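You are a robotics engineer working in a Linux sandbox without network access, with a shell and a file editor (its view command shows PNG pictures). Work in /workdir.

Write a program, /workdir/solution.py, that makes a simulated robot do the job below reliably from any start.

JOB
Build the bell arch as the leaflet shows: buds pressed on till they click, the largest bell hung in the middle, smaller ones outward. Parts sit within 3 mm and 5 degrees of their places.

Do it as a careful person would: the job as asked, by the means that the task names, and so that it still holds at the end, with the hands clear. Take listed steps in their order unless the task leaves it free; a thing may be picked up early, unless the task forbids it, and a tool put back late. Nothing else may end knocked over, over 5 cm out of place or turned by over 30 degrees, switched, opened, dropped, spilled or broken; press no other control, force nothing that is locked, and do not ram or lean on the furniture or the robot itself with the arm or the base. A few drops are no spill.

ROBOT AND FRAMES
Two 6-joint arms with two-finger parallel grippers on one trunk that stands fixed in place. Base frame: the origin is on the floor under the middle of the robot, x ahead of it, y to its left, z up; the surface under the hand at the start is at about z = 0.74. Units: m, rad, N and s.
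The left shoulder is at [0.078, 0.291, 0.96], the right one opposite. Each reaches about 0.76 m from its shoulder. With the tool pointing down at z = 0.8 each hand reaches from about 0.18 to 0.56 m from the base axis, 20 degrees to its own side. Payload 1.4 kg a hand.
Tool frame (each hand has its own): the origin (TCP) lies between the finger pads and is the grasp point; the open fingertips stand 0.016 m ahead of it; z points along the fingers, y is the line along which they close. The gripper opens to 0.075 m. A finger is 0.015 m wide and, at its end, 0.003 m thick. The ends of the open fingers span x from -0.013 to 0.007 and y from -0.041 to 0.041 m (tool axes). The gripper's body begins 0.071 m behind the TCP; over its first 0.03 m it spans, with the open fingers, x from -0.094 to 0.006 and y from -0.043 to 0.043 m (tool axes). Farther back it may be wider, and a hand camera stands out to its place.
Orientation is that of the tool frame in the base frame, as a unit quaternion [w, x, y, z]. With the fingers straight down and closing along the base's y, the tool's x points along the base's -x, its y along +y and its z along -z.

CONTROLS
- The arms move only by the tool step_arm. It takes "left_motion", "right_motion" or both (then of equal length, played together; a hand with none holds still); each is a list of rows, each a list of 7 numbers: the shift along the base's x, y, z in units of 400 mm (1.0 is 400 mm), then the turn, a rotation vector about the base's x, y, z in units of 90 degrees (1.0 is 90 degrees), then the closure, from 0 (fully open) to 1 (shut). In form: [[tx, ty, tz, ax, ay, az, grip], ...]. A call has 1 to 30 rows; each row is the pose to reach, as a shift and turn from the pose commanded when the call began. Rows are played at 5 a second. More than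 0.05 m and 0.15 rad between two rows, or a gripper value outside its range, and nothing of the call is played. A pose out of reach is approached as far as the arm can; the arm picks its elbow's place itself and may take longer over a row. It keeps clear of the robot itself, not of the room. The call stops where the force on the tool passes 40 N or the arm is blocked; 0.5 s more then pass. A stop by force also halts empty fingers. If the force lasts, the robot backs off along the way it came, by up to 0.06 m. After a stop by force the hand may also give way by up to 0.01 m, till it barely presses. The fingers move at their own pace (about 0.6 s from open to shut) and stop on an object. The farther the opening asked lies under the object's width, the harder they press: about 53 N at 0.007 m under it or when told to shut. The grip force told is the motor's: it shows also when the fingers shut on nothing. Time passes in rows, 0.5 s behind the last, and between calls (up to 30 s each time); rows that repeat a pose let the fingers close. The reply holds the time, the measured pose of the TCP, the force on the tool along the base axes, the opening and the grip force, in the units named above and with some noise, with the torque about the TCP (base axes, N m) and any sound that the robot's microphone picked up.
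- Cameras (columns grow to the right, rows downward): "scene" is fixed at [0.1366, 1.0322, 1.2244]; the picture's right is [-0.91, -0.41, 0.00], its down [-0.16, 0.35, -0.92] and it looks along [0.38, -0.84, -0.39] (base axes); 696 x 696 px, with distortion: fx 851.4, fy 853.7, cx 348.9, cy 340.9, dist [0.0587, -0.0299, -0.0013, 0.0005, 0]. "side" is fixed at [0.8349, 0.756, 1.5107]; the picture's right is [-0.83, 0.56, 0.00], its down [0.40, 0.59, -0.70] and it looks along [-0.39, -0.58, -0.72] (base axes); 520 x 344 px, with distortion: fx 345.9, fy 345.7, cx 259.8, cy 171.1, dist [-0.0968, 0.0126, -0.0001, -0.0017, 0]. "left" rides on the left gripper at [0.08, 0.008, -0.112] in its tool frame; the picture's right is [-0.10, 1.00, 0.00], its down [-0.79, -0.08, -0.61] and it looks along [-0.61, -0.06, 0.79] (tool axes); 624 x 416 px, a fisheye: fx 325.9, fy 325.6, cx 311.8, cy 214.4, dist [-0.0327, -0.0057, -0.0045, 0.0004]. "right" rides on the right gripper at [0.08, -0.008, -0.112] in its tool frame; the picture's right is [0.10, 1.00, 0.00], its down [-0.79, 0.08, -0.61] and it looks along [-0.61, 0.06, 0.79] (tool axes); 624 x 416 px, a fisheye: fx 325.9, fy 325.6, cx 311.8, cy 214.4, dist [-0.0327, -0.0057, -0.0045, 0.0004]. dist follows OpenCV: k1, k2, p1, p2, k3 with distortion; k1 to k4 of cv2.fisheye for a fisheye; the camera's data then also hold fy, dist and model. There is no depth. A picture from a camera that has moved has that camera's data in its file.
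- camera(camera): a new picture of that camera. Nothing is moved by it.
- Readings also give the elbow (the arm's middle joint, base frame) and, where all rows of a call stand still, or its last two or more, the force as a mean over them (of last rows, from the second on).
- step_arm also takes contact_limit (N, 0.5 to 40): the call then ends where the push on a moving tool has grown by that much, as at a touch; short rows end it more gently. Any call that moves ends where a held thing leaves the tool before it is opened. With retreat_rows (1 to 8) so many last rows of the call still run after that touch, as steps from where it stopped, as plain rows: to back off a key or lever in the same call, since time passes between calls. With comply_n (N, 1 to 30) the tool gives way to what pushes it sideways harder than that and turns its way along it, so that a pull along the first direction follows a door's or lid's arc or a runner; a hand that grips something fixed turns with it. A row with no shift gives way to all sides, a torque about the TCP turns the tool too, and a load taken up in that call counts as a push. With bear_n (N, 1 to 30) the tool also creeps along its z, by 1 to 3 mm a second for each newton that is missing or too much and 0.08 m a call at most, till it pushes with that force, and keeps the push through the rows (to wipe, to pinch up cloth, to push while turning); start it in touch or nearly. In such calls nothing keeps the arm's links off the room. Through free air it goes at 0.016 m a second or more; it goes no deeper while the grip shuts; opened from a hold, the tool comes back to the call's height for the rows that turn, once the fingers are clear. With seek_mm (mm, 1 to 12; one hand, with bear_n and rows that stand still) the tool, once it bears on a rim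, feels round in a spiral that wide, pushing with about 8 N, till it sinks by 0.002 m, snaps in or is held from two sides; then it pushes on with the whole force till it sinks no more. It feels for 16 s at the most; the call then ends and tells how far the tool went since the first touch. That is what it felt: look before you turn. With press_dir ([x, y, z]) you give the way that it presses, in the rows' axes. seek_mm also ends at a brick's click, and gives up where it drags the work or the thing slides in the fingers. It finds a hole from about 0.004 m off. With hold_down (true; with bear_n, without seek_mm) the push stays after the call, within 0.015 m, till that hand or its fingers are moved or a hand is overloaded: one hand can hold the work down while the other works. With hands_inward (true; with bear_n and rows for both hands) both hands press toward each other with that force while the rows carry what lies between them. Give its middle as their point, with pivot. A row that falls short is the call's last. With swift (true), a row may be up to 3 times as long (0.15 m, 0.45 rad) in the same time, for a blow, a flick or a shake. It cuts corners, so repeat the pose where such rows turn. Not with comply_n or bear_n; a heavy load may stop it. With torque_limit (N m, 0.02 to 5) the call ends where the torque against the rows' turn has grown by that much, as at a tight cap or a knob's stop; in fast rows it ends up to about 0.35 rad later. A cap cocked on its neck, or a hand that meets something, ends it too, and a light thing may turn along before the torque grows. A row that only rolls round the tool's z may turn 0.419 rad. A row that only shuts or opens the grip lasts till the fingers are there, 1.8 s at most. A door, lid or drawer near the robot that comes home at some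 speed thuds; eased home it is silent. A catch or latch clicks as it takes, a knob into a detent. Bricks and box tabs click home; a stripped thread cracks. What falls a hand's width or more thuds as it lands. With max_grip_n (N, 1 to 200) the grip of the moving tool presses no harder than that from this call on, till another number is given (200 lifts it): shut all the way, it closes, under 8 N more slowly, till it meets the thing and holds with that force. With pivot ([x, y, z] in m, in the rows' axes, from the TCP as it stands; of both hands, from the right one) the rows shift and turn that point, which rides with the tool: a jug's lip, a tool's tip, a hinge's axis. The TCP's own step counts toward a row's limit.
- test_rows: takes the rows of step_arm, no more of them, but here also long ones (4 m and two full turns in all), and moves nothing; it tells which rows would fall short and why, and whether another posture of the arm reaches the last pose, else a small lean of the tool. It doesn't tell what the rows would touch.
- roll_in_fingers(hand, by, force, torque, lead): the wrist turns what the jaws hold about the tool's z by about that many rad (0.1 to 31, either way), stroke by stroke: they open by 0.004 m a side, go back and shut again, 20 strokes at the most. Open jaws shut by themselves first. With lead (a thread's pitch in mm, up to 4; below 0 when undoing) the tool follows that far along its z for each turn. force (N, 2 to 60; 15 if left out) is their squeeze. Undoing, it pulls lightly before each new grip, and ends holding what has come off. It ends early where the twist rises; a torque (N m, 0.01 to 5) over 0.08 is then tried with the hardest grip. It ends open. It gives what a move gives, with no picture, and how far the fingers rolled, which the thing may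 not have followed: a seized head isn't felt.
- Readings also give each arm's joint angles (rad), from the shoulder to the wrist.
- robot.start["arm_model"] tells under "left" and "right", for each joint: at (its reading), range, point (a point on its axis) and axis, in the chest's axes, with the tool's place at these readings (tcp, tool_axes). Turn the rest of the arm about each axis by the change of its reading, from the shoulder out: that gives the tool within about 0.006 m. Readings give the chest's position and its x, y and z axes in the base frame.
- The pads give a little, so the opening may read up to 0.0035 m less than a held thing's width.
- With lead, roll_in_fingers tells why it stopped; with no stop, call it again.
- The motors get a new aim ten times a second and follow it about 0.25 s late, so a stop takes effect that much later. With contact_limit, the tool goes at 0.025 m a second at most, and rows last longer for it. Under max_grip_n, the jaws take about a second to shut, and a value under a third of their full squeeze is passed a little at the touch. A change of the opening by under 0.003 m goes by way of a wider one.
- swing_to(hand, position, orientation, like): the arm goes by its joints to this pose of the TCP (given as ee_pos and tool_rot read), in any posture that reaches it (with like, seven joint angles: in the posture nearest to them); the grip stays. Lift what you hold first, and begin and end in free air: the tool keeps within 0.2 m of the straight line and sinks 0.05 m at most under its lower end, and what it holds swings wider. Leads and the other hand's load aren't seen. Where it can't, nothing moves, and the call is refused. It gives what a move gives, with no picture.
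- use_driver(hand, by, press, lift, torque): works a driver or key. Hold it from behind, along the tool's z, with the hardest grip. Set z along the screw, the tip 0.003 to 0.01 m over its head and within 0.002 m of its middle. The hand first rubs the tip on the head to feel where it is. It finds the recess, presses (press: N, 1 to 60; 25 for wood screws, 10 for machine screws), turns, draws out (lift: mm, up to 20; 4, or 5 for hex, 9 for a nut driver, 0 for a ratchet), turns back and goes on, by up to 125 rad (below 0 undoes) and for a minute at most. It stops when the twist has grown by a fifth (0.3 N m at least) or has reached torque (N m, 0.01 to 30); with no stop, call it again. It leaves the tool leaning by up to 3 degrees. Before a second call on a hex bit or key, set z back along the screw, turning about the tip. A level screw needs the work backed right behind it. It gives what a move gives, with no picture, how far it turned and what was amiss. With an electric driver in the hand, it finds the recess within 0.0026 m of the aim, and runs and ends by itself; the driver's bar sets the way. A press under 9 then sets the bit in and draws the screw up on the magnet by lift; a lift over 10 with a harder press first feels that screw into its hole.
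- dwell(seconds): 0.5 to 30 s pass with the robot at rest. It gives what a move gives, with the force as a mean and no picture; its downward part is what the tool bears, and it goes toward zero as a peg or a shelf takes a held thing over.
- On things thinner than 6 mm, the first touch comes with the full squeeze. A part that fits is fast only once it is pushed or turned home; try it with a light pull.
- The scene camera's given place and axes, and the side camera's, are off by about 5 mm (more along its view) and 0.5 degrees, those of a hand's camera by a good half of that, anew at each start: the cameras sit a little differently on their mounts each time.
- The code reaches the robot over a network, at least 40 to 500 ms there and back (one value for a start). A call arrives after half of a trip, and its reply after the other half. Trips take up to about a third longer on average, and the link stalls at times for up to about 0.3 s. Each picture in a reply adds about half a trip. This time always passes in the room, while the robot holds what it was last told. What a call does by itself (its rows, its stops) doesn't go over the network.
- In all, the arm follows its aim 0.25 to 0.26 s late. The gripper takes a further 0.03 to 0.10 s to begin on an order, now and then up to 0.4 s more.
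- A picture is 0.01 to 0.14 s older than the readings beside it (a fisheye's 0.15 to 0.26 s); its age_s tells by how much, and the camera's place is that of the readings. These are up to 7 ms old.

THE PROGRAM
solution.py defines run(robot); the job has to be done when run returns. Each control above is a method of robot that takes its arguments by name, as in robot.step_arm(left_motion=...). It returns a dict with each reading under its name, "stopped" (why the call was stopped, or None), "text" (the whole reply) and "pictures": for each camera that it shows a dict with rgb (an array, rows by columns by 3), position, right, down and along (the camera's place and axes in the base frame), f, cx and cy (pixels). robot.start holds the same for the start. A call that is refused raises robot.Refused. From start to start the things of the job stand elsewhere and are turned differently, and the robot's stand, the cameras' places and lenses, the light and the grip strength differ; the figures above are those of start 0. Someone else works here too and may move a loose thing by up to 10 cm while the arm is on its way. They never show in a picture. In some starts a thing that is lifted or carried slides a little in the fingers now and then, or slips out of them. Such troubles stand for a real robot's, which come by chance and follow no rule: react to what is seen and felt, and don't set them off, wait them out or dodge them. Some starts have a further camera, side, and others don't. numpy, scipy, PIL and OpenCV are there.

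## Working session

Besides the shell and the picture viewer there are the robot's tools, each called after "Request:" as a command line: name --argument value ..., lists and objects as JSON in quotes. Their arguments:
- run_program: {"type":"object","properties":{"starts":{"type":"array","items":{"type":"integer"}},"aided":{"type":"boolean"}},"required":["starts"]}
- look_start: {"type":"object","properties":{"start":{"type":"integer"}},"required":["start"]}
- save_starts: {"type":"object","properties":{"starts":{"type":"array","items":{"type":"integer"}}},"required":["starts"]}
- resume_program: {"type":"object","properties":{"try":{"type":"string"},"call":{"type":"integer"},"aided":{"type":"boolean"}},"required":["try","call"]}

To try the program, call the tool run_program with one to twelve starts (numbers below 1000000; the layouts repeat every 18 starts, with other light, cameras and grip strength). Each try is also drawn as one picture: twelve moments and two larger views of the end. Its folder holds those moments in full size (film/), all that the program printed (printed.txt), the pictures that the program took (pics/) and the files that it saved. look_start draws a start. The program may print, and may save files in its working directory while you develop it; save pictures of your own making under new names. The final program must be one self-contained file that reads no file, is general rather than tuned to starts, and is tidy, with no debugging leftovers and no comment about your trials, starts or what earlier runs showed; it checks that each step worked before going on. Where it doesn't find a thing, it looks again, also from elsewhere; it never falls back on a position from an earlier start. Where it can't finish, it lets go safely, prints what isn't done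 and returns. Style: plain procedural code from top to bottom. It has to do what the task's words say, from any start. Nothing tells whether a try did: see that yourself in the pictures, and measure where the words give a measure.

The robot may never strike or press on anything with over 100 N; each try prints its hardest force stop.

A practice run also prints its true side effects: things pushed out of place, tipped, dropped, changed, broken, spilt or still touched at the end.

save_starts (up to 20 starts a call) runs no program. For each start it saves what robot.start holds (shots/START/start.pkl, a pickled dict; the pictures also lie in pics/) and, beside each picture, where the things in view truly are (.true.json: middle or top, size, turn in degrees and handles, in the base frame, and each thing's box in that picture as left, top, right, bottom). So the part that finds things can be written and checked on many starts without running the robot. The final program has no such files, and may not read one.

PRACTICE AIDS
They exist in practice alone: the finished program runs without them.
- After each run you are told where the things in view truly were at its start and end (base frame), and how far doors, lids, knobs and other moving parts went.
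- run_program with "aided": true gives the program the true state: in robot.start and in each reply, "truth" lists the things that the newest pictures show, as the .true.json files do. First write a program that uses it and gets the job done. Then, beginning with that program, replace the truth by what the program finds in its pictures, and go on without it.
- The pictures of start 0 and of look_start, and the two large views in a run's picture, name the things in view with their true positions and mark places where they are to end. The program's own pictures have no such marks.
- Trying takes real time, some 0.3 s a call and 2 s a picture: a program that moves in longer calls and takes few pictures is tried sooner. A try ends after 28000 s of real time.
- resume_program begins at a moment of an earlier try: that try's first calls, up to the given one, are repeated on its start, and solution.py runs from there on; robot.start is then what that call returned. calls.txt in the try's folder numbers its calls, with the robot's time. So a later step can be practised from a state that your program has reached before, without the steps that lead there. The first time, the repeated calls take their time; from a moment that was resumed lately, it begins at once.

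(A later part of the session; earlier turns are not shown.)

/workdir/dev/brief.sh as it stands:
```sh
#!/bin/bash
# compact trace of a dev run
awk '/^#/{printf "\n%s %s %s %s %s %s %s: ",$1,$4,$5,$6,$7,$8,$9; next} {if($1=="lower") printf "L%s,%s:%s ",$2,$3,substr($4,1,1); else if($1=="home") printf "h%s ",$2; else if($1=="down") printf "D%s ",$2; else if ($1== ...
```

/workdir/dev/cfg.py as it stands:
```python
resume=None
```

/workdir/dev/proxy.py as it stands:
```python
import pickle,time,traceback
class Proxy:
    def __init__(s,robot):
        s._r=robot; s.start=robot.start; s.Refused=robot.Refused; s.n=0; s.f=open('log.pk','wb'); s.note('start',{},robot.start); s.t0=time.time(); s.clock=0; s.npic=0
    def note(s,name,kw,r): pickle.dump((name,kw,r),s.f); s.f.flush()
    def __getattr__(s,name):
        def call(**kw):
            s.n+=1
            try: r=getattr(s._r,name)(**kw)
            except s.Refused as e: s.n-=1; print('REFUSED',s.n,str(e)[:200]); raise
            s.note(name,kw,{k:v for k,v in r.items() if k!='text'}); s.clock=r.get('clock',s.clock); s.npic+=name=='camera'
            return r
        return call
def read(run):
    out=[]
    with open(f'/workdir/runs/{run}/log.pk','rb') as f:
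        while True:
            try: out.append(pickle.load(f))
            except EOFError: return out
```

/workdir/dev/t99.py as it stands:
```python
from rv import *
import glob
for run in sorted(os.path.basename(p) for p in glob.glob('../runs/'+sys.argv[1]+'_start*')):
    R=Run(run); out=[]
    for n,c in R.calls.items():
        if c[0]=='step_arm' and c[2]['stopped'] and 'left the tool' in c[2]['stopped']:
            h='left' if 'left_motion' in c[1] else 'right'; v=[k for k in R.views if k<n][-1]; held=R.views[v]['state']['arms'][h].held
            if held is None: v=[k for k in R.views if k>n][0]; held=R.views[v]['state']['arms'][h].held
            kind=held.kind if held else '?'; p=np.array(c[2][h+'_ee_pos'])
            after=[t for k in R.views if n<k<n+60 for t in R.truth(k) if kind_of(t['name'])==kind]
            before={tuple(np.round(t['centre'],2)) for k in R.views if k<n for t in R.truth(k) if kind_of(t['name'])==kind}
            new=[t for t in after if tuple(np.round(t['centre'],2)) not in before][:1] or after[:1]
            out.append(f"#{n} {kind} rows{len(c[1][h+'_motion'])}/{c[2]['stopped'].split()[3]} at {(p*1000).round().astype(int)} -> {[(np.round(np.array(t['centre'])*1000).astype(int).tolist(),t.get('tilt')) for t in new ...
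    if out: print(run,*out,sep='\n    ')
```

Request:
run_program --starts '[111,112,113,116,117,125,164,140,133,138,139,137]' --aided true

```text
start 111: the program ran to its end; ended at 1078 s after 603 calls; force stops 0; side effects: none; picture: runs/023_start111/film.png
truly, at the start (base frame, m): rosewood plinth middle [0.383, 0.059, 0.775], turned -91.0 degrees; turned post middle [0.532, 0.236, 0.755], turned 27.0 degrees; turned post middle [0.298, -0.05, 0.847], turned 146.0 degrees; lintel middle [0.229, 0.062, 0.799], turned -91.0 degrees; tiny brass bell middle [0.185, -0.188, 0.78], turned -114.0 degrees; small brass bell middle [0.463, 0.469, 0.783], turned -12.0 degrees; medium brass bell middle [0.339, -0.332, 0.786], turned 92.0 degrees; large brass bell middle [0.37, 0.515, 0.777], turned -119.0 degrees; medium brass bell middle [0.205, 0.353, 0.786], turned -48.0 degrees; small brass bell middle [0.324, -0.184, 0.783], turned 37.0 degrees; tiny brass bell middle [0.273, -0.42, 0.747], turned -51.0 degrees; brass bud middle [0.271, 0.391, 0.778], turned 93.0 degrees; brass bud middle [0.481, -0.263, 0.76], turned -128.0 degrees; blue felt board middle [0.313, 0.06, 0.755], turned -91.0 degrees; bell arch leaflet middle [0.67, 0.253, 0.873], turned -74.0 degrees
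truly, at the end (base frame, m): rosewood plinth middle [0.383, 0.059, 0.775], turned -91.0 degrees; turned post middle [0.405, 0.223, 0.862], turned -17.0 degrees; turned post middle [0.399, -0.107, 0.862], turned 124.0 degrees; lintel middle [0.383, 0.058, 0.95], turned -91.0 degrees; tiny brass bell middle [0.363, -0.071, 0.91], turned 89.0 degrees; small brass bell middle [0.364, -0.028, 0.907], turned -91.0 degrees; medium brass bell middle [0.364, 0.015, 0.905], turned 89.0 degrees; large brass bell middle [0.365, 0.058, 0.902], turned 89.0 degrees; medium brass bell middle [0.366, 0.102, 0.905], turned -91.0 degrees; small brass bell middle [0.367, 0.145, 0.907], turned 89.0 degrees; tiny brass bell middle [0.368, 0.187, 0.91], turned -91.0 degrees; brass bud middle [0.405, 0.223, 0.961], turned -47.0 degrees; brass bud middle [0.399, -0.107, 0.961], turned -36.0 degrees
end 603 1078.4 1758 left []

start 112: the program ran to its end; ended at 726 s after 408 calls; force stops 0; side effects: none; picture: runs/023_start112/film.png
truly, at the start (base frame, m): rosewood plinth middle [0.453, 0.21, 0.775], turned -91.0 degrees; turned post middle [0.429, 0.545, 0.847], turned 162.0 degrees; turned post middle [0.49, -0.182, 0.847], turned 98.0 degrees; lintel middle [0.298, 0.241, 0.79], turned 94.0 degrees; tiny brass bell middle [0.279, -0.037, 0.78], turned -91.0 degrees; small brass bell middle [0.523, 0.533, 0.783], turned -98.0 degrees; medium brass bell middle [0.423, -0.172, 0.786], turned 30.0 degrees; large brass bell middle [0.456, 0.609, 0.789], turned 111.0 degrees; medium brass bell middle [0.385, 0.607, 0.786], turned 63.0 degrees; small brass bell middle [0.322, -0.004, 0.783], turned -179.0 degrees; tiny brass bell middle [0.399, -0.108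, 0.78], turned -40.0 degrees; brass bud middle [0.381, 0.373, 0.778], turned -79.0 degrees; brass bud middle [0.318, -0.182, 0.778], turned 101.0 degrees; blue felt board middle [0.383, 0.211, 0.755], turned -91.0 degrees
truly, at the end (base frame, m): rosewood plinth middle [0.453, 0.21, 0.775], turned -91.0 degrees; turned post middle [0.475, 0.374, 0.862], turned 138.0 degrees; turned post middle [0.469, 0.045, 0.862], turned 88.0 degrees; lintel middle [0.453, 0.21, 0.95], turned -91.0 degrees; tiny brass bell middle [0.437, 0.339, 0.91], turned -91.0 degrees; small brass bell middle [0.437, 0.296, 0.907], turned -91.0 degrees; medium brass bell middle [0.436, 0.253, 0.905], turned 89.0 degrees; large brass bell middle [0.435, 0.21, 0.902], turned 89.0 degrees; medium brass bell middle [0.435, 0.167, 0.905], turned 89.0 degrees; small brass bell middle [0.434, 0.124, 0.907], turned -91.0 degrees; tiny brass bell middle [0.433, 0.081, 0.91], turned -91.0 degrees; brass bud middle [0.475, 0.374, 0.961], turned 10.0 degrees; brass bud middle [0.469, 0.044, 0.961], turned 84.0 degrees; blue felt board middle [0.383, 0.211, 0.755], turned -91.0 degrees
end 408 726.0 1050 left []

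start 113: the program ran to its end; ended at 796 s after 482 calls; force stops 0; side effects: none; picture: runs/023_start113/film.png
truly, at the start (base frame, m): rosewood plinth middle [0.547, 0.086, 0.775], turned -90.0 degrees; turned post middle [0.473, 0.354, 0.847], turned -161.0 degrees; turned post middle [0.4, -0.321, 0.847], turned 96.0 degrees; lintel middle [0.395, 0.137, 0.79], turned 87.0 degrees; tiny brass bell middle [0.376, -0.163, 0.78], turned -90.0 degrees; small brass bell middle [0.635, 0.383, 0.783], turned -166.0 degrees; medium brass bell middle [0.618, -0.299, 0.786], turned -2.0 degrees; large brass bell middle [0.431, 0.486, 0.789], turned 157.0 degrees; medium brass bell middle [0.342, 0.39, 0.786], turned 34.0 degrees; small brass bell middle [0.631, -0.032, 0.783], turned -33.0 degrees; tiny brass bell middle [0.439, -0.267, 0.78], turned -114.0 degrees; brass bud middle [0.524, 0.369, 0.778], turned -36.0 degrees; brass bud middle [0.526, -0.188, 0.778], turned 112.0 degrees; blue felt board middle [0.477, 0.086, 0.755], turned -90.0 degrees
truly, at the end (base frame, m): rosewood plinth middle [0.547, 0.086, 0.775], turned -90.0 degrees; turned post middle [0.566, 0.25, 0.862], turned 177.0 degrees; turned post middle [0.565, -0.079, 0.862], turned 167.0 degrees; lintel middle [0.546, 0.086, 0.95], turned -90.0 degrees; tiny brass bell middle [0.529, 0.215, 0.91], turned -90.0 degrees; small brass bell middle [0.529, 0.172, 0.907], turned -90.0 degrees; medium brass bell middle [0.529, 0.043, 0.905], turned -90.0 degrees; large brass bell middle [0.529, 0.086, 0.902], turned 90.0 degrees; medium brass bell middle [0.529, 0.128, 0.905], turned 90.0 degrees; small brass bell middle [0.528, -0.001, 0.907], turned -91.0 degrees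; tiny brass bell middle [0.528, -0.044, 0.91], turned -90.0 degrees; brass bud middle [0.566, 0.25, 0.961], turned -75.0 degrees; brass bud middle [0.565, -0.079, 0.961], turned 133.0 degrees
end 482 795.8 1189 left []

start 116: the program ran to its end; ended at 806 s after 465 calls; force stops 0; side effects: none; picture: runs/023_start116/film.png
truly, at the start (base frame, m): rosewood plinth middle [0.389, 0.246, 0.775], turned -88.0 degrees; turned post middle [0.541, 0.192, 0.755], turned 33.0 degrees; turned post middle [0.232, -0.01, 0.847], turned 88.0 degrees; lintel middle [0.235, 0.241, 0.799], turned -88.0 degrees; tiny brass bell middle [0.233, -0.108, 0.78], turned 14.0 degrees; small brass bell middle [0.266, 0.657, 0.783], turned -23.0 degrees; medium brass bell middle [0.442, -0.072, 0.786], turned 179.0 degrees; large brass bell middle [0.193, 0.619, 0.789], turned 103.0 degrees; medium brass bell middle [0.283, 0.59, 0.786], turned 164.0 degrees; small brass bell middle [0.306, -0.007, 0.783], turned -88.0 degrees; tiny brass bell middle [0.27, -0.15, 0.78], turned 23.0 degrees; brass bud middle [0.374, 0.525, 0.778], turned -126.0 degrees; brass bud middle [0.324, -0.155, 0.778], turned -120.0 degrees; blue felt board middle [0.319, 0.244, 0.755], turned -88.0 degrees
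truly, at the end (base frame, m): rosewood plinth middle [0.39, 0.246, 0.775], turned -88.0 degrees; turned post middle [0.404, 0.411, 0.862], turned -140.0 degrees; turned post middle [0.413, 0.081, 0.862], turned 118.0 degrees; lintel middle [0.389, 0.245, 0.95], turned -88.0 degrees; tiny brass bell middle [0.375, 0.116, 0.91], turned -88.0 degrees; small brass bell middle [0.369, 0.331, 0.907], turned -88.0 degrees; medium brass bell middle [0.373, 0.202, 0.905], turned -88.0 degrees; large brass bell middle [0.372, 0.245, 0.902], turned 91.0 degrees; medium brass bell middle [0.37, 0.288, 0.905], turned 92.0 degrees; small brass bell middle [0.373, 0.159, 0.907], turned -89.0 degrees; tiny brass bell middle [0.368, 0.374, 0.91], turned 92.0 degrees; brass bud middle [0.404, 0.411, 0.961], turned -72.0 degrees; brass bud middle [0.413, 0.081, 0.961], turned -150.0 degrees; blue felt board middle [0.32, 0.244, 0.755], turned -88.0 degrees
end 465 805.9 1198 left []

start 117: the program ran to its end; ended at 822 s after 480 calls; force stops 0; side effects: none; picture: runs/023_start117/film.png
truly, at the start (base frame, m): rosewood plinth middle [0.44, 0.066, 0.775], turned -90.0 degrees; turned post middle [0.524, 0.39, 0.847], turned -169.0 degrees; turned post middle [0.419, -0.257, 0.847], turned -163.0 degrees; lintel middle [0.285, 0.066, 0.799], turned -90.0 degrees; tiny brass bell middle [0.27, -0.184, 0.78], turned -90.0 degrees; small brass bell middle [0.29, 0.416, 0.783], turned 71.0 degrees; medium brass bell middle [0.383, -0.316, 0.786], turned -166.0 degrees; large brass bell middle [0.346, 0.337, 0.789], turned -59.0 degrees; medium brass bell middle [0.267, 0.34, 0.786], turned -147.0 degrees; small brass bell middle [0.562, -0.03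, 0.765], turned 12.0 degrees; tiny brass bell middle [0.292, -0.334, 0.78], turned -115.0 degrees; brass bud middle [0.221, 0.176, 0.778], turned 178.0 degrees; brass bud middle [0.434, -0.343, 0.778], turned 9.0 degrees; blue felt board middle [0.37, 0.066, 0.755], turned -90.0 degrees
truly, at the end (base frame, m): rosewood plinth middle [0.44, 0.066, 0.775], turned -90.0 degrees; turned post middle [0.458, 0.231, 0.862], turned 169.0 degrees; turned post middle [0.459, -0.099, 0.862], turned -143.0 degrees; lintel middle [0.439, 0.066, 0.95], turned -90.0 degrees; tiny brass bell middle [0.422, -0.063, 0.91], turned -90.0 degrees; small brass bell middle [0.422, 0.152, 0.907], turned 90.0 degrees; medium brass bell middle [0.422, 0.022, 0.905], turned -90.0 degrees; large brass bell middle [0.422, 0.066, 0.902], turned -90.0 degrees; medium brass bell middle [0.422, 0.109, 0.905], turned -90.0 degrees; small brass bell middle [0.422, -0.021, 0.907], turned -90.0 degrees; tiny brass bell middle [0.422, 0.194, 0.91], turned -90.0 degrees; brass bud middle [0.458, 0.231, 0.961], turned -51.0 degrees; brass bud middle [0.458, -0.099, 0.961], turned 133.0 degrees
end 480 821.6 1223 left []

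start 125: the program ran to its end; ended at 1288 s after 669 calls; force stops 0; side effects: none; picture: runs/023_start125/film.png
truly, at the start (base frame, m): rosewood plinth middle [0.376, 0.201, 0.775], turned -89.0 degrees; turned post middle [0.445, 0.592, 0.847], turned 163.0 degrees; turned post middle [0.519, 0.092, 0.83], turned 34.0 degrees; lintel middle [0.221, 0.199, 0.799], turned -89.0 degrees; tiny brass bell middle [0.193, -0.018, 0.78], turned 54.0 degrees; small brass bell middle [0.244, 0.453, 0.783], turned 79.0 degrees; medium brass bell middle [0.53, -0.178, 0.75], turned -98.0 degrees; large brass bell middle [0.376, 0.693, 0.752], turned 6.0 degrees; medium brass bell middle [0.415, 0.536, 0.786], turned 145.0 degrees; small brass bell middle [0.289, -0.05, 0.783], turned -89.0 degrees; tiny brass bell middle [0.37, -0.155, 0.78], turned -46.0 degrees; brass bud middle [0.335, 0.529, 0.778], turned 33.0 degrees; brass bud middle [0.251, -0.207, 0.778], turned 61.0 degrees; blue felt board middle [0.306, 0.201, 0.755], turned -89.0 degrees; bell arch leaflet middle [0.638, 0.372, 0.873], turned -95.0 degrees
truly, at the end (base frame, m): rosewood plinth middle [0.376, 0.202, 0.775], turned -89.0 degrees; turned post middle [0.392, 0.367, 0.862], turned 139.0 degrees; turned post middle [0.397, 0.037, 0.862], turned 11.0 degrees; lintel middle [0.375, 0.202, 0.95], turned -89.0 degrees; tiny brass bell middle [0.356, 0.331, 0.91], turned 91.0 degrees; small brass bell middle [0.359, 0.116, 0.907], turned -89.0 degrees; medium brass bell middle [0.358, 0.159, 0.905], turned 91.0 degrees; large brass bell middle [0.358, 0.202, 0.902], turned -89.0 degrees; medium brass bell middle [0.357, 0.245, 0.905], turned 91.0 degrees; small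 brass bell middle [0.357, 0.288, 0.907], turned -89.0 degrees; tiny brass bell middle [0.359, 0.073, 0.91], turned -89.0 degrees; brass bud middle [0.392, 0.367, 0.961], turned 97.0 degrees; brass bud middle [0.397, 0.037, 0.961], turned 56.0 degrees; blue felt board middle [0.306, 0.201, 0.755], turned -89.0 degrees
end 669 1287.9 2036 left []

start 164: the program ran to its end; ended at 1060 s after 581 calls; force stops 0; side effects: none; picture: runs/023_start164/film.png
truly, at the start (base frame, m): rosewood plinth middle [0.459, 0.2, 0.775], turned 101.0 degrees; turned post middle [0.526, 0.557, 0.847], turned 59.0 degrees; turned post middle [0.432, -0.178, 0.847], turned 116.0 degrees; lintel middle [0.29, 0.209, 0.799], turned -90.0 degrees; tiny brass bell middle [0.289, -0.066, 0.78], turned -146.0 degrees; small brass bell middle [0.286, 0.511, 0.783], turned 148.0 degrees; medium brass bell middle [0.492, -0.193, 0.786], turned 3.0 degrees; large brass bell middle [0.457, 0.701, 0.752], turned -4.0 degrees; medium brass bell middle [0.347, 0.562, 0.786], turned -80.0 degrees; small brass bell middle [0.274, -0.012, 0.783], turned 115.0 degrees; tiny brass bell middle [0.355, -0.21, 0.78], turned -51.0 degrees; brass bud middle [0.426, 0.548, 0.778], turned 46.0 degrees; brass bud middle [0.568, -0.093, 0.75], turned 76.0 degrees; blue felt board middle [0.374, 0.21, 0.755], turned -90.0 degrees
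truly, at the end (base frame, m): rosewood plinth middle [0.459, 0.2, 0.775], turned 101.0 degrees; turned post middle [0.409, 0.359, 0.862], turned 10.0 degrees; turned post middle [0.474, 0.034, 0.862], turned 139.0 degrees; lintel middle [0.46, 0.2, 0.95], turned 101.0 degrees; tiny brass bell middle [0.453, 0.33, 0.91], turned -79.0 degrees; small brass bell middle [0.462, 0.288, 0.907], turned 101.0 degrees; medium brass bell middle [0.487, 0.161, 0.905], turned -79.0 degrees; large brass bell middle [0.478, 0.204, 0.902], turned -79.0 degrees; medium brass bell middle [0.47, 0.246, 0.905], turned -79.0 degrees; small brass bell middle [0.495, 0.119, 0.907], turned -79.0 degrees; tiny brass bell middle [0.503, 0.077, 0.91], turned -79.0 degrees; brass bud middle [0.474, 0.034, 0.961], turned -88.0 degrees; brass bud middle [0.409, 0.359, 0.961], turned 10.0 degrees; blue felt board middle [0.374, 0.21, 0.755], turned -90.0 degrees
end 581 1060.4 1779 left []

start 140: the program ran to its end; ended at 995 s after 610 calls; force stops 0; side effects: none; picture: runs/023_start140/film.png
truly, at the start (base frame, m): rosewood plinth middle [0.589, 0.158, 0.775], turned 88.0 degrees; turned post middle [0.443, 0.311, 0.847], turned 93.0 degrees; turned post middle [0.472, -0.059, 0.847], turned 109.0 degrees; lintel middle [0.344, 0.145, 0.79], turned 91.0 degrees; tiny brass bell middle [0.366, -0.075, 0.78], turned -91.0 degrees; small brass bell middle [0.387, 0.511, 0.783], turned 26.0 degrees; medium brass bell middle [0.619, -0.232, 0.786], turned -42.0 degrees; large brass bell middle [0.461, 0.587, 0.789], turned -38.0 degrees; medium brass bell middle [0.384, 0.39, 0.786], turned -91.0 degrees; small brass bell middle [0.481, 0.046, 0.783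], turned -94.0 degrees; tiny brass bell middle [0.522, -0.21, 0.78], turned -179.0 degrees; brass bud middle [0.607, 0.501, 0.778], turned -46.0 degrees; brass bud middle [0.466, -0.25, 0.778], turned 83.0 degrees; blue felt board middle [0.468, 0.174, 0.755], turned -91.0 degrees
truly, at the end (base frame, m): rosewood plinth middle [0.488, 0.218, 0.775], turned 91.0 degrees; turned post middle [0.466, 0.383, 0.862], turned 106.0 degrees; turned post middle [0.472, 0.053, 0.862], turned 129.0 degrees; lintel middle [0.489, 0.218, 0.95], turned 91.0 degrees; tiny brass bell middle [0.504, 0.348, 0.91], turned -89.0 degrees; small brass bell middle [0.507, 0.133, 0.907], turned 91.0 degrees; medium brass bell middle [0.507, 0.176, 0.905], turned -89.0 degrees; large brass bell middle [0.506, 0.219, 0.902], turned -89.0 degrees; medium brass bell middle [0.505, 0.262, 0.905], turned -89.0 degrees; small brass bell middle [0.505, 0.305, 0.907], turned -89.0 degrees; tiny brass bell middle [0.508, 0.089, 0.91], turned 91.0 degrees; brass bud middle [0.467, 0.383, 0.961], turned 5.0 degrees; brass bud middle [0.472, 0.053, 0.961], turned 158.0 degrees
end 610 995.4 1581 left []

start 133: the program ran to its end; ended at 1149 s after 710 calls; force stops 0; side effects: none; picture: runs/023_start133/film.png
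truly, at the start (base frame, m): rosewood plinth middle [0.614, 0.083, 0.772], turned 8.0 degrees; turned post middle [0.475, 0.512, 0.847], turned 15.0 degrees; turned post middle [0.587, -0.062, 0.83], turned -52.0 degrees; lintel middle [0.328, 0.206, 0.799], turned -90.0 degrees; tiny brass bell middle [0.314, -0.044, 0.78], turned -90.0 degrees; small brass bell middle [0.529, 0.546, 0.783], turned -1.0 degrees; medium brass bell middle [0.512, -0.277, 0.75], turned 176.0 degrees; large brass bell middle [0.48, 0.383, 0.789], turned 30.0 degrees; medium brass bell middle [0.392, 0.474, 0.786], turned 38.0 degrees; small brass bell middle [0.367, -0.074, 0.783], turned -4.0 degrees; tiny brass bell middle [0.406, -0.154, 0.78], turned -134.0 degrees; brass bud middle [0.49, 0.296, 0.778], turned 128.0 degrees; brass bud middle [0.445, -0.069, 0.778], turned 55.0 degrees; blue felt board middle [0.412, 0.207, 0.755], turned -90.0 degrees
truly, at the end (base frame, m): rosewood plinth middle [0.464, 0.215, 0.775], turned -74.0 degrees; turned post middle [0.437, 0.378, 0.862], turned 1.0 degrees; turned post middle [0.527, 0.061, 0.862], turned -37.0 degrees; lintel middle [0.463, 0.214, 0.95], turned -74.0 degrees; tiny brass bell middle [0.482, 0.085, 0.91], turned -74.0 degrees; small brass bell middle [0.424, 0.292, 0.907], turned -74.0 degrees; medium brass bell middle [0.458, 0.168, 0.905], turned -74.0 degrees; large brass bell middle [0.447, 0.209, 0.902], turned 106.0 degrees; medium brass bell middle [0.435, 0.25, 0.905], turned 106.0 degrees; small brass bell middle [0.47, 0.126, 0.907], turned 106.0 degrees; tiny brass bell middle [0.412, 0.334, 0.91], turned -74.0 degrees; brass bud middle [0.526, 0.061, 0.961], turned 92.0 degrees; brass bud middle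 [0.437, 0.379, 0.961], turned 40.0 degrees; blue felt board middle [0.412, 0.207, 0.755], turned -90.0 degrees
end 710 1149.2 1766 left []

start 138: the program ran to its end; ended at 899 s after 461 calls; force stops 0; side effects: none; picture: runs/023_start138/film.png
truly, at the start (base frame, m): rosewood plinth middle [0.533, 0.195, 0.775], turned -89.0 degrees; turned post middle [0.452, 0.169, 0.847], turned 98.0 degrees; turned post middle [0.66, -0.124, 0.83], turned -17.0 degrees; lintel middle [0.379, 0.193, 0.799], turned -89.0 degrees; tiny brass bell middle [0.321, 0.036, 0.78], turned -55.0 degrees; small brass bell middle [0.61, 0.439, 0.783], turned 106.0 degrees; medium brass bell middle [0.692, -0.018, 0.75], turned -84.0 degrees; large brass bell middle [0.422, 0.45, 0.789], turned -1.0 degrees; medium brass bell middle [0.373, 0.602, 0.786], turned 132.0 degrees; small brass bell middle [0.361, -0.066, 0.783], turned 16.0 degrees; tiny brass bell middle [0.489, -0.224, 0.78], turned 174.0 degrees; brass bud middle [0.471, 0.51, 0.778], turned 129.0 degrees; brass bud middle [0.527, -0.165, 0.778], turned -56.0 degrees; blue felt board middle [0.463, 0.194, 0.755], turned -89.0 degrees
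truly, at the end (base frame, m): rosewood plinth middle [0.534, 0.196, 0.775], turned -89.0 degrees; turned post middle [0.549, 0.361, 0.862], turned 130.0 degrees; turned post middle [0.555, 0.031, 0.862], turned -46.0 degrees; lintel middle [0.533, 0.195, 0.95], turned -89.0 degrees; tiny brass bell middle [0.513, 0.325, 0.91], turned -89.0 degrees; small brass bell middle [0.517, 0.109, 0.907], turned 91.0 degrees; medium brass bell middle [0.515, 0.152, 0.905], turned 91.0 degrees; large brass bell middle [0.515, 0.195, 0.902], turned -89.0 degrees; medium brass bell middle [0.514, 0.238, 0.905], turned 91.0 degrees; small brass bell middle [0.514, 0.281, 0.907], turned 91.0 degrees; tiny brass bell middle [0.517, 0.066, 0.91], turned 91.0 degrees; brass bud middle [0.549, 0.361, 0.961], turned 162.0 degrees; brass bud middle [0.555, 0.031, 0.961], turned -89.0 degrees
end 461 898.9 1354 left []

start 139: the program ran to its end; ended at 1169 s after 535 calls; force stops 0; side effects: none; picture: runs/023_start139/film.png
truly, at the start (base frame, m): rosewood plinth middle [0.494, 0.048, 0.775], turned -90.0 degrees; turned post middle [0.662, 0.219, 0.807], turned -54.0 degrees; turned post middle [0.619, -0.054, 0.83], turned -23.0 degrees; lintel middle [0.34, 0.048, 0.799], turned -90.0 degrees; tiny brass bell middle [0.34, -0.283, 0.78], turned 165.0 degrees; small brass bell middle [0.574, 0.463, 0.783], turned 51.0 degrees; medium brass bell middle [0.474, -0.322, 0.786], turned 178.0 degrees; large brass bell middle [0.636, 0.315, 0.759], turned 78.0 degrees; medium brass bell middle [0.327, 0.428, 0.786], turned -128.0 degrees; small brass bell middle [0.293, -0.344, 0.783], turned 2.0 degrees; tiny brass bell middle [0.4, -0.326, 0.78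], turned 64.0 degrees; brass bud middle [0.438, 0.268, 0.778], turned -98.0 degrees; brass bud middle [0.57, -0.372, 0.778], turned 2.0 degrees; blue felt board middle [0.424, 0.048, 0.755], turned -90.0 degrees
truly, at the end (base frame, m): rosewood plinth middle [0.494, 0.048, 0.775], turned -90.0 degrees; turned post middle [0.512, 0.213, 0.862], turned -9.0 degrees; turned post middle [0.512, -0.117, 0.862], turned -22.0 degrees; lintel middle [0.493, 0.047, 0.95], turned -90.0 degrees; tiny brass bell middle [0.476, 0.177, 0.91], turned -90.0 degrees; small brass bell middle [0.476, 0.133, 0.907], turned 90.0 degrees; medium brass bell middle [0.476, 0.005, 0.905], turned -90.0 degrees; large brass bell middle [0.476, 0.047, 0.902], turned 90.0 degrees; medium brass bell middle [0.476, 0.09, 0.905], turned -90.0 degrees; small brass bell middle [0.476, -0.039, 0.907], turned 90.0 degrees; tiny brass bell middle [0.476, -0.082, 0.91], turned 90.0 degrees; brass bud middle [0.512, 0.213, 0.961], turned -179.0 degrees; brass bud middle [0.512, -0.117, 0.961], turned 81.0 degrees
end 535 1168.4 1798 left []

start 137: the program ran to its end; ended at 993 s after 485 calls; force stops 0; side effects: none; picture: runs/023_start137/film.png
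truly, at the start (base frame, m): rosewood plinth middle [0.441, 0.044, 0.775], turned -87.0 degrees; turned post middle [0.531, 0.204, 0.83], turned 172.0 degrees; turned post middle [0.648, -0.187, 0.755], turned 92.0 degrees; lintel middle [0.278, 0.012, 0.792], turned 105.0 degrees; tiny brass bell middle [0.283, -0.214, 0.78], turned -87.0 degrees; small brass bell middle [0.354, 0.381, 0.783], turned -75.0 degrees; medium brass bell middle [0.521, -0.297, 0.786], turned 66.0 degrees; large brass bell middle [0.298, 0.361, 0.789], turned -93.0 degrees; medium brass bell middle [0.394, 0.273, 0.786], turned -108.0 degrees; small brass bell middle [0.238, -0.217, 0.783], turned 86.0 degrees; tiny brass bell middle [0.327, -0.384, 0.78], turned 17.0 degrees; brass bud middle [0.257, 0.418, 0.778], turned -139.0 degrees; brass bud middle [0.341, -0.336, 0.778], turned 3.0 degrees; blue felt board middle [0.371, 0.041, 0.755], turned -87.0 degrees
truly, at the end (base frame, m): rosewood plinth middle [0.441, 0.044, 0.775], turned -87.0 degrees; turned post middle [0.451, 0.209, 0.862], turned 165.0 degrees; turned post middle [0.467, -0.12, 0.862], turned 176.0 degrees; lintel middle [0.44, 0.043, 0.95], turned -87.0 degrees; tiny brass bell middle [0.416, 0.171, 0.91], turned 93.0 degrees; small brass bell middle [0.418, 0.128, 0.907], turned -87.0 degrees; medium brass bell middle [0.425, -0.001, 0.905], turned 93.0 degrees; large brass bell middle [0.423, 0.042, 0.902], turned -87.0 degrees; medium brass bell middle [0.42, 0.085, 0.905], turned -87.0 degrees; small brass bell middle [0.427, -0.043, 0.907], turned 93.0 degrees; tiny brass bell middle [0.429, -0.087, 0.91], turned 93.0 degrees; brass bud middle [0.451, 0.209, 0.961], turned 42.0 degrees; brass bud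 middle [0.467, -0.12, 0.961], turned 49.0 degrees
end 485 992.8 1406 left []
```

```bash
cd /workdir; cp -r src tmp/src_v2; for s in 111 112 113 116 117 125 164 140 133 138 139 137; do echo "== $s"; dev/brief.sh 023_start$s | grep -E 'failed|LOSE|blocked|unseen|unwedge|no move|REFUSED|pressed|:F.*:F.*:F|hang.*hang|C0\.[0-3]|lean.*lean.*lean.*lean' | cut -c1-330; done; cd dev; python t99.py '023' 2>&1 | tail -20
```

```text
== 111
#121 lintel goal 0 right hooks 35: failed 0.0 []; LOSE #136-141 lintel [380. 55. 847.] [373. 49. 811.]; C0.69 C0.56 
#532 tiny rest right skirt 0 p0.0: unseen; LOSE #536-541 tiny [ 183. -188. 769.] [ 180. -191. 766.]; 
== 112
== 113
#48 post goal 1 left pin 27: L0,0:F L-1,0:F L1,0:F L-2,0:T h4.0 h1.9 D3.5 C0.68 
#219 bud goal 1 left base 30: unseen; LOSE #223-227 bud [525. 368. 774.] [573. 399. 774.]; 
== 116
#60 post goal 1 left belly -51: unseen; LOSE #63-67 post [484. 300. 761.] [482. 299. 765.]; 
#67 post rest left belly -79 p0.0: unseen; LOSE #70-74 post [482. 299. 765.] [533. 200. 755.]; 
#117 post goal 1 left pin 10: L0,0:T h-1.0 D1.4 C0.38 
== 117
#464      : lean 0.56 [-3.4 1.2 0.6]; lean 0.53 [3.5 0.8 0.2]; lean 0.56 [ 0.6 -0.2 -0.7]; C0.0 C0.57 C0.61 C0.62 C0.61 C0.59 C0.55 C0.68 C0.6 
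== 125
#223 bud goal 1 left base 30: failed 0.0 []; LOSE #238-242 bud [397. 475. 922.] [386. 500. 771.]; 
#328 large rest left skirt 72 p22.5: failed 0.0 []; LOSE #344-348 large [266. 553. 834.] [252. 579. 771.]; 
#499 small goal 2 left ring 30: failed 0.0 []; LOSE #513-518 small [309. -73. 806.] [308. -72. 770.]; 
== 164
#261 large rest left skirt 128 p0.0: failed 0.0008 ['thud']; LOSE #282-287 large [281. 296. 940.] [284. 240. 773.]; 
#310 large rest left skirt -58 p-22.5: LOSE #330-335 large [295. 180. 777.] [297. 180. 776.]; 
#335 large goal 0 left ring 20: hang [0.4 0.3 3.3]; C0.0 C0.77 
#561      : lean 0.52 [-1.9 -0.9 -0.8]; lean 0.53 [ 3.2 -0.1 -0.3]; lean 0.59 [ 0.3 0. -0.3]; C0.85 C0.78 C0.74 C0.89 C0.5 C0.65 C0.73 C0.0 C0.83 C0.64 C0.9 C0.0 C0.79 C0.52 C0.77 C0.78 C0.76 C0.86 C0.73 
== 140
#163 post goal -1 left pin 20: L0,0:F L-1,0:F L1,0:F L-2,0:F L2,0:F L0,0:T h1.8 h0.1 D0.9 C0.55 
#354 large goal 0 left ring 20: hang [-2. 2.3 5.6]; C0.0 C0.79 
#591      : lean 0.46 [-3.8 -0.7 -0.8]; lean 0.55 [ 3.4 -0.1 -0.8]; lean 0.59 [-0.1 0.1 -1.1]; C0.53 C0.57 C0.53 C0.32 C0.82 C0.0 C0.43 C0.66 C0.79 C0.38 C0.86 C0.81 C0.41 C0.88 C0.63 C0.38 C0.84 C0.79 C0.29 C0.81 
== 133
#307 post goal -1 left pin 27: failed 0.0087 []; C0.7 
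== 138
== 139
#227 bud goal 1 left base 30: unseen; LOSE #231-236 bud [440. 269. 773.] [493. 361. 772.]; 
#272 large rest left skirt 128 p0.0: failed 0.0 []; LOSE #288-292 large [532. 327. 835.] [627. 279. 753.]; 
== 137
#195 bud goal -1 right base 30: unseen; LOSE #199-203 bud [ 341. -337. 773.] [ 354. -278. 772.]; 
#470      : lean 0.54 [-2.2 1.1 0.7]; lean 0.52 [ 3.8 1.2 -0.4]; lean 0.55 [ 0.5 -0.2 -1.3]; C0.0 C0.54 C0.59 C0.62 C0.64 C0.54 C0.6 C0.64 
023_start111
    #132 lintel rows6/6 at [341  62 851] -> [([356, 41, 825], 0)]
023_start125
    #234 bud rows20/9 at [394 474 930] -> [([390, 497, 768], 93)]
    #340 large rows30/22 at [268 560 841] -> [([256, 588, 770], 107)]
    #509 small rows6/6 at [306 -79 841] -> [([307, -73, 817], 0)]
023_start139
    #284 large rows19/9 at [530 326 843] -> [([625, 290, 752], 107)]
023_start164
    #277 large rows30/30 at [283 300 950] -> [([296, 241, 770], 107)]
```

```bash
cd /workdir && ls src dev | head -100 && cat build.sh
```

```text
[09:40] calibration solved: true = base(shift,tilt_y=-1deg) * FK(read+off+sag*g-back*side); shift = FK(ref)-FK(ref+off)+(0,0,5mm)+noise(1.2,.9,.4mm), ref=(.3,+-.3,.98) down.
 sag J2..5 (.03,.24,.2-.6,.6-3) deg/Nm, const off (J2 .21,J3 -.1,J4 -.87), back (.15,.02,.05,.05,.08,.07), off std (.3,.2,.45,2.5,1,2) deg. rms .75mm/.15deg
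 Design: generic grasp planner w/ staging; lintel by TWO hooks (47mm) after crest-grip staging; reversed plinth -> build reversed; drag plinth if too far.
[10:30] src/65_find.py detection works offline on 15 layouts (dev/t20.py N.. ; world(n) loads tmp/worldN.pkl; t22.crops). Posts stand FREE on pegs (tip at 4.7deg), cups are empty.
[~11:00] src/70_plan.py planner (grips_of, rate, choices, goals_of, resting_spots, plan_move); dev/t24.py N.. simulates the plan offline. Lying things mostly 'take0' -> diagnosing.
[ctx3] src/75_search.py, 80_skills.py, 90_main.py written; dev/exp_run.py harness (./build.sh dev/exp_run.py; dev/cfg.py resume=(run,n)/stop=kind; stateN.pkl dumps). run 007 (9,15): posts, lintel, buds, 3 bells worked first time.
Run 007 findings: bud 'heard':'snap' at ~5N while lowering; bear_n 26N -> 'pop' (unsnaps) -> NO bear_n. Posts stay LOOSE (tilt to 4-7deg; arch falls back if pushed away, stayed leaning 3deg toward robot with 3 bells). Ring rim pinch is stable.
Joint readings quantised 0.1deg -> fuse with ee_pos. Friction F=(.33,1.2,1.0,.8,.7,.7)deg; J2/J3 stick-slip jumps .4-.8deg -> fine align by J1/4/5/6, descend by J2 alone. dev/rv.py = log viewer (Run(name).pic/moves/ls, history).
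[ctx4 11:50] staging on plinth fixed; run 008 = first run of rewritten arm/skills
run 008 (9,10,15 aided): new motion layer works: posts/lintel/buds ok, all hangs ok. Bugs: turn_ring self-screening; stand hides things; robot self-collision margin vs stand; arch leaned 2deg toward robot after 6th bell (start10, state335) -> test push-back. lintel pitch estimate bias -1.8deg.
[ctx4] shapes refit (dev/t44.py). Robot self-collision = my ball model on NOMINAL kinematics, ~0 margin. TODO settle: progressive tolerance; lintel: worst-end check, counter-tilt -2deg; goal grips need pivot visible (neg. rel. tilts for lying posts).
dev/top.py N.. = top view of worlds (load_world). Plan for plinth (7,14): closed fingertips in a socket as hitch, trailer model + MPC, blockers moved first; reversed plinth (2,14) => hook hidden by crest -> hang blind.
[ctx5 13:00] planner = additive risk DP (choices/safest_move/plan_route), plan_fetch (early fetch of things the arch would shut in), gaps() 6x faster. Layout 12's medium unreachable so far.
[ctx5 13:20] skills/main rewritten (confirm, is_down, find_arch, set_upright/nudge_crest). run 009 = first run of these, aided
dev:
__pycache__
an.py
an2.py
ba.py
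brief.sh
cam.py
cfg.py
closeups.py
col.py
e1.py
e2.py
e3.py
e4.py
ed.py
exp_close.py
exp_fault.py
exp_lin.py
exp_run.py
exp_stretch.py
exp_survey.py
exp_tow.py
exp_up.py
grip.py
hyst.py
kin.py
lib.py
oldpath.py
ortho.py
pics.py
proxy.py
rv.py
shapefit.py
surv.py
sv2.py
t1.py
t10.py
t100.py
t101.py
t102.py
t103.py
t104.py
t105.py
t106.py
t107.py
t108.py
t109.py
t11.py
t110.py
t111.py
t112.py
t113.py
t114.py
t115.py
t116.py
t117.py
t118.py
t119.py
t12.py
t120.py
t13.py
t14.py
t15.py
t16.py
t17.py
t18.py
t19.py
t2.py
t20.py
t21.py
t22.py
t23.py
t24.py
t25.py
t3.py
t30.py
t31.py
t32.py
t33.py
t34.py
t4.py
t40.py
t41.py
t42.py
t43.py
t44.py
t45.py
t5.py
t50.py
t51.py
t52.py
t53.py
t54.py
t55.py
t56.py
t57.py
t58.py
t59.py
t6.py
t60.py
#!/bin/bash
# ./build.sh            -> clean solution.py ; ./build.sh dev/exp_run.py -> dev build with debug prints
cd /workdir
if [ $# -eq 0 ]; then cat src/*.py | grep -v -E '^\s*print\("(  |no move)' > solution.py; else cat src/*.py $@ > solution.py; fi
python -c "import ast;ast.parse(open('solution.py').read())" && wc -l solution.py
```

```bash
cd /workdir && ./build.sh && wc -l solution.py && python dev/unused.py && python -c "import ast;ast.parse(open('solution.py').read())" && diff -r src tmp/src_v2 && echo same
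```

```text
2479 solution.py
2479 solution.py
undefined []
attrs only stored set()
key once _motion
same
```

```bash
cd /workdir && ls runs | tail -14 && grep -n -i 'steep\|failed' runs/023_start133/dbg.txt | head -20; cat runs/023_start133/printed.txt | tail
```

```text
022_start47
022_start66
023_start111
023_start112
023_start113
023_start116
023_start117
023_start125
023_start133
023_start137
023_start138
023_start139
023_start140
023_start164
54:  failed 0.0087 []
end 710 1149.2 1766 left []
```

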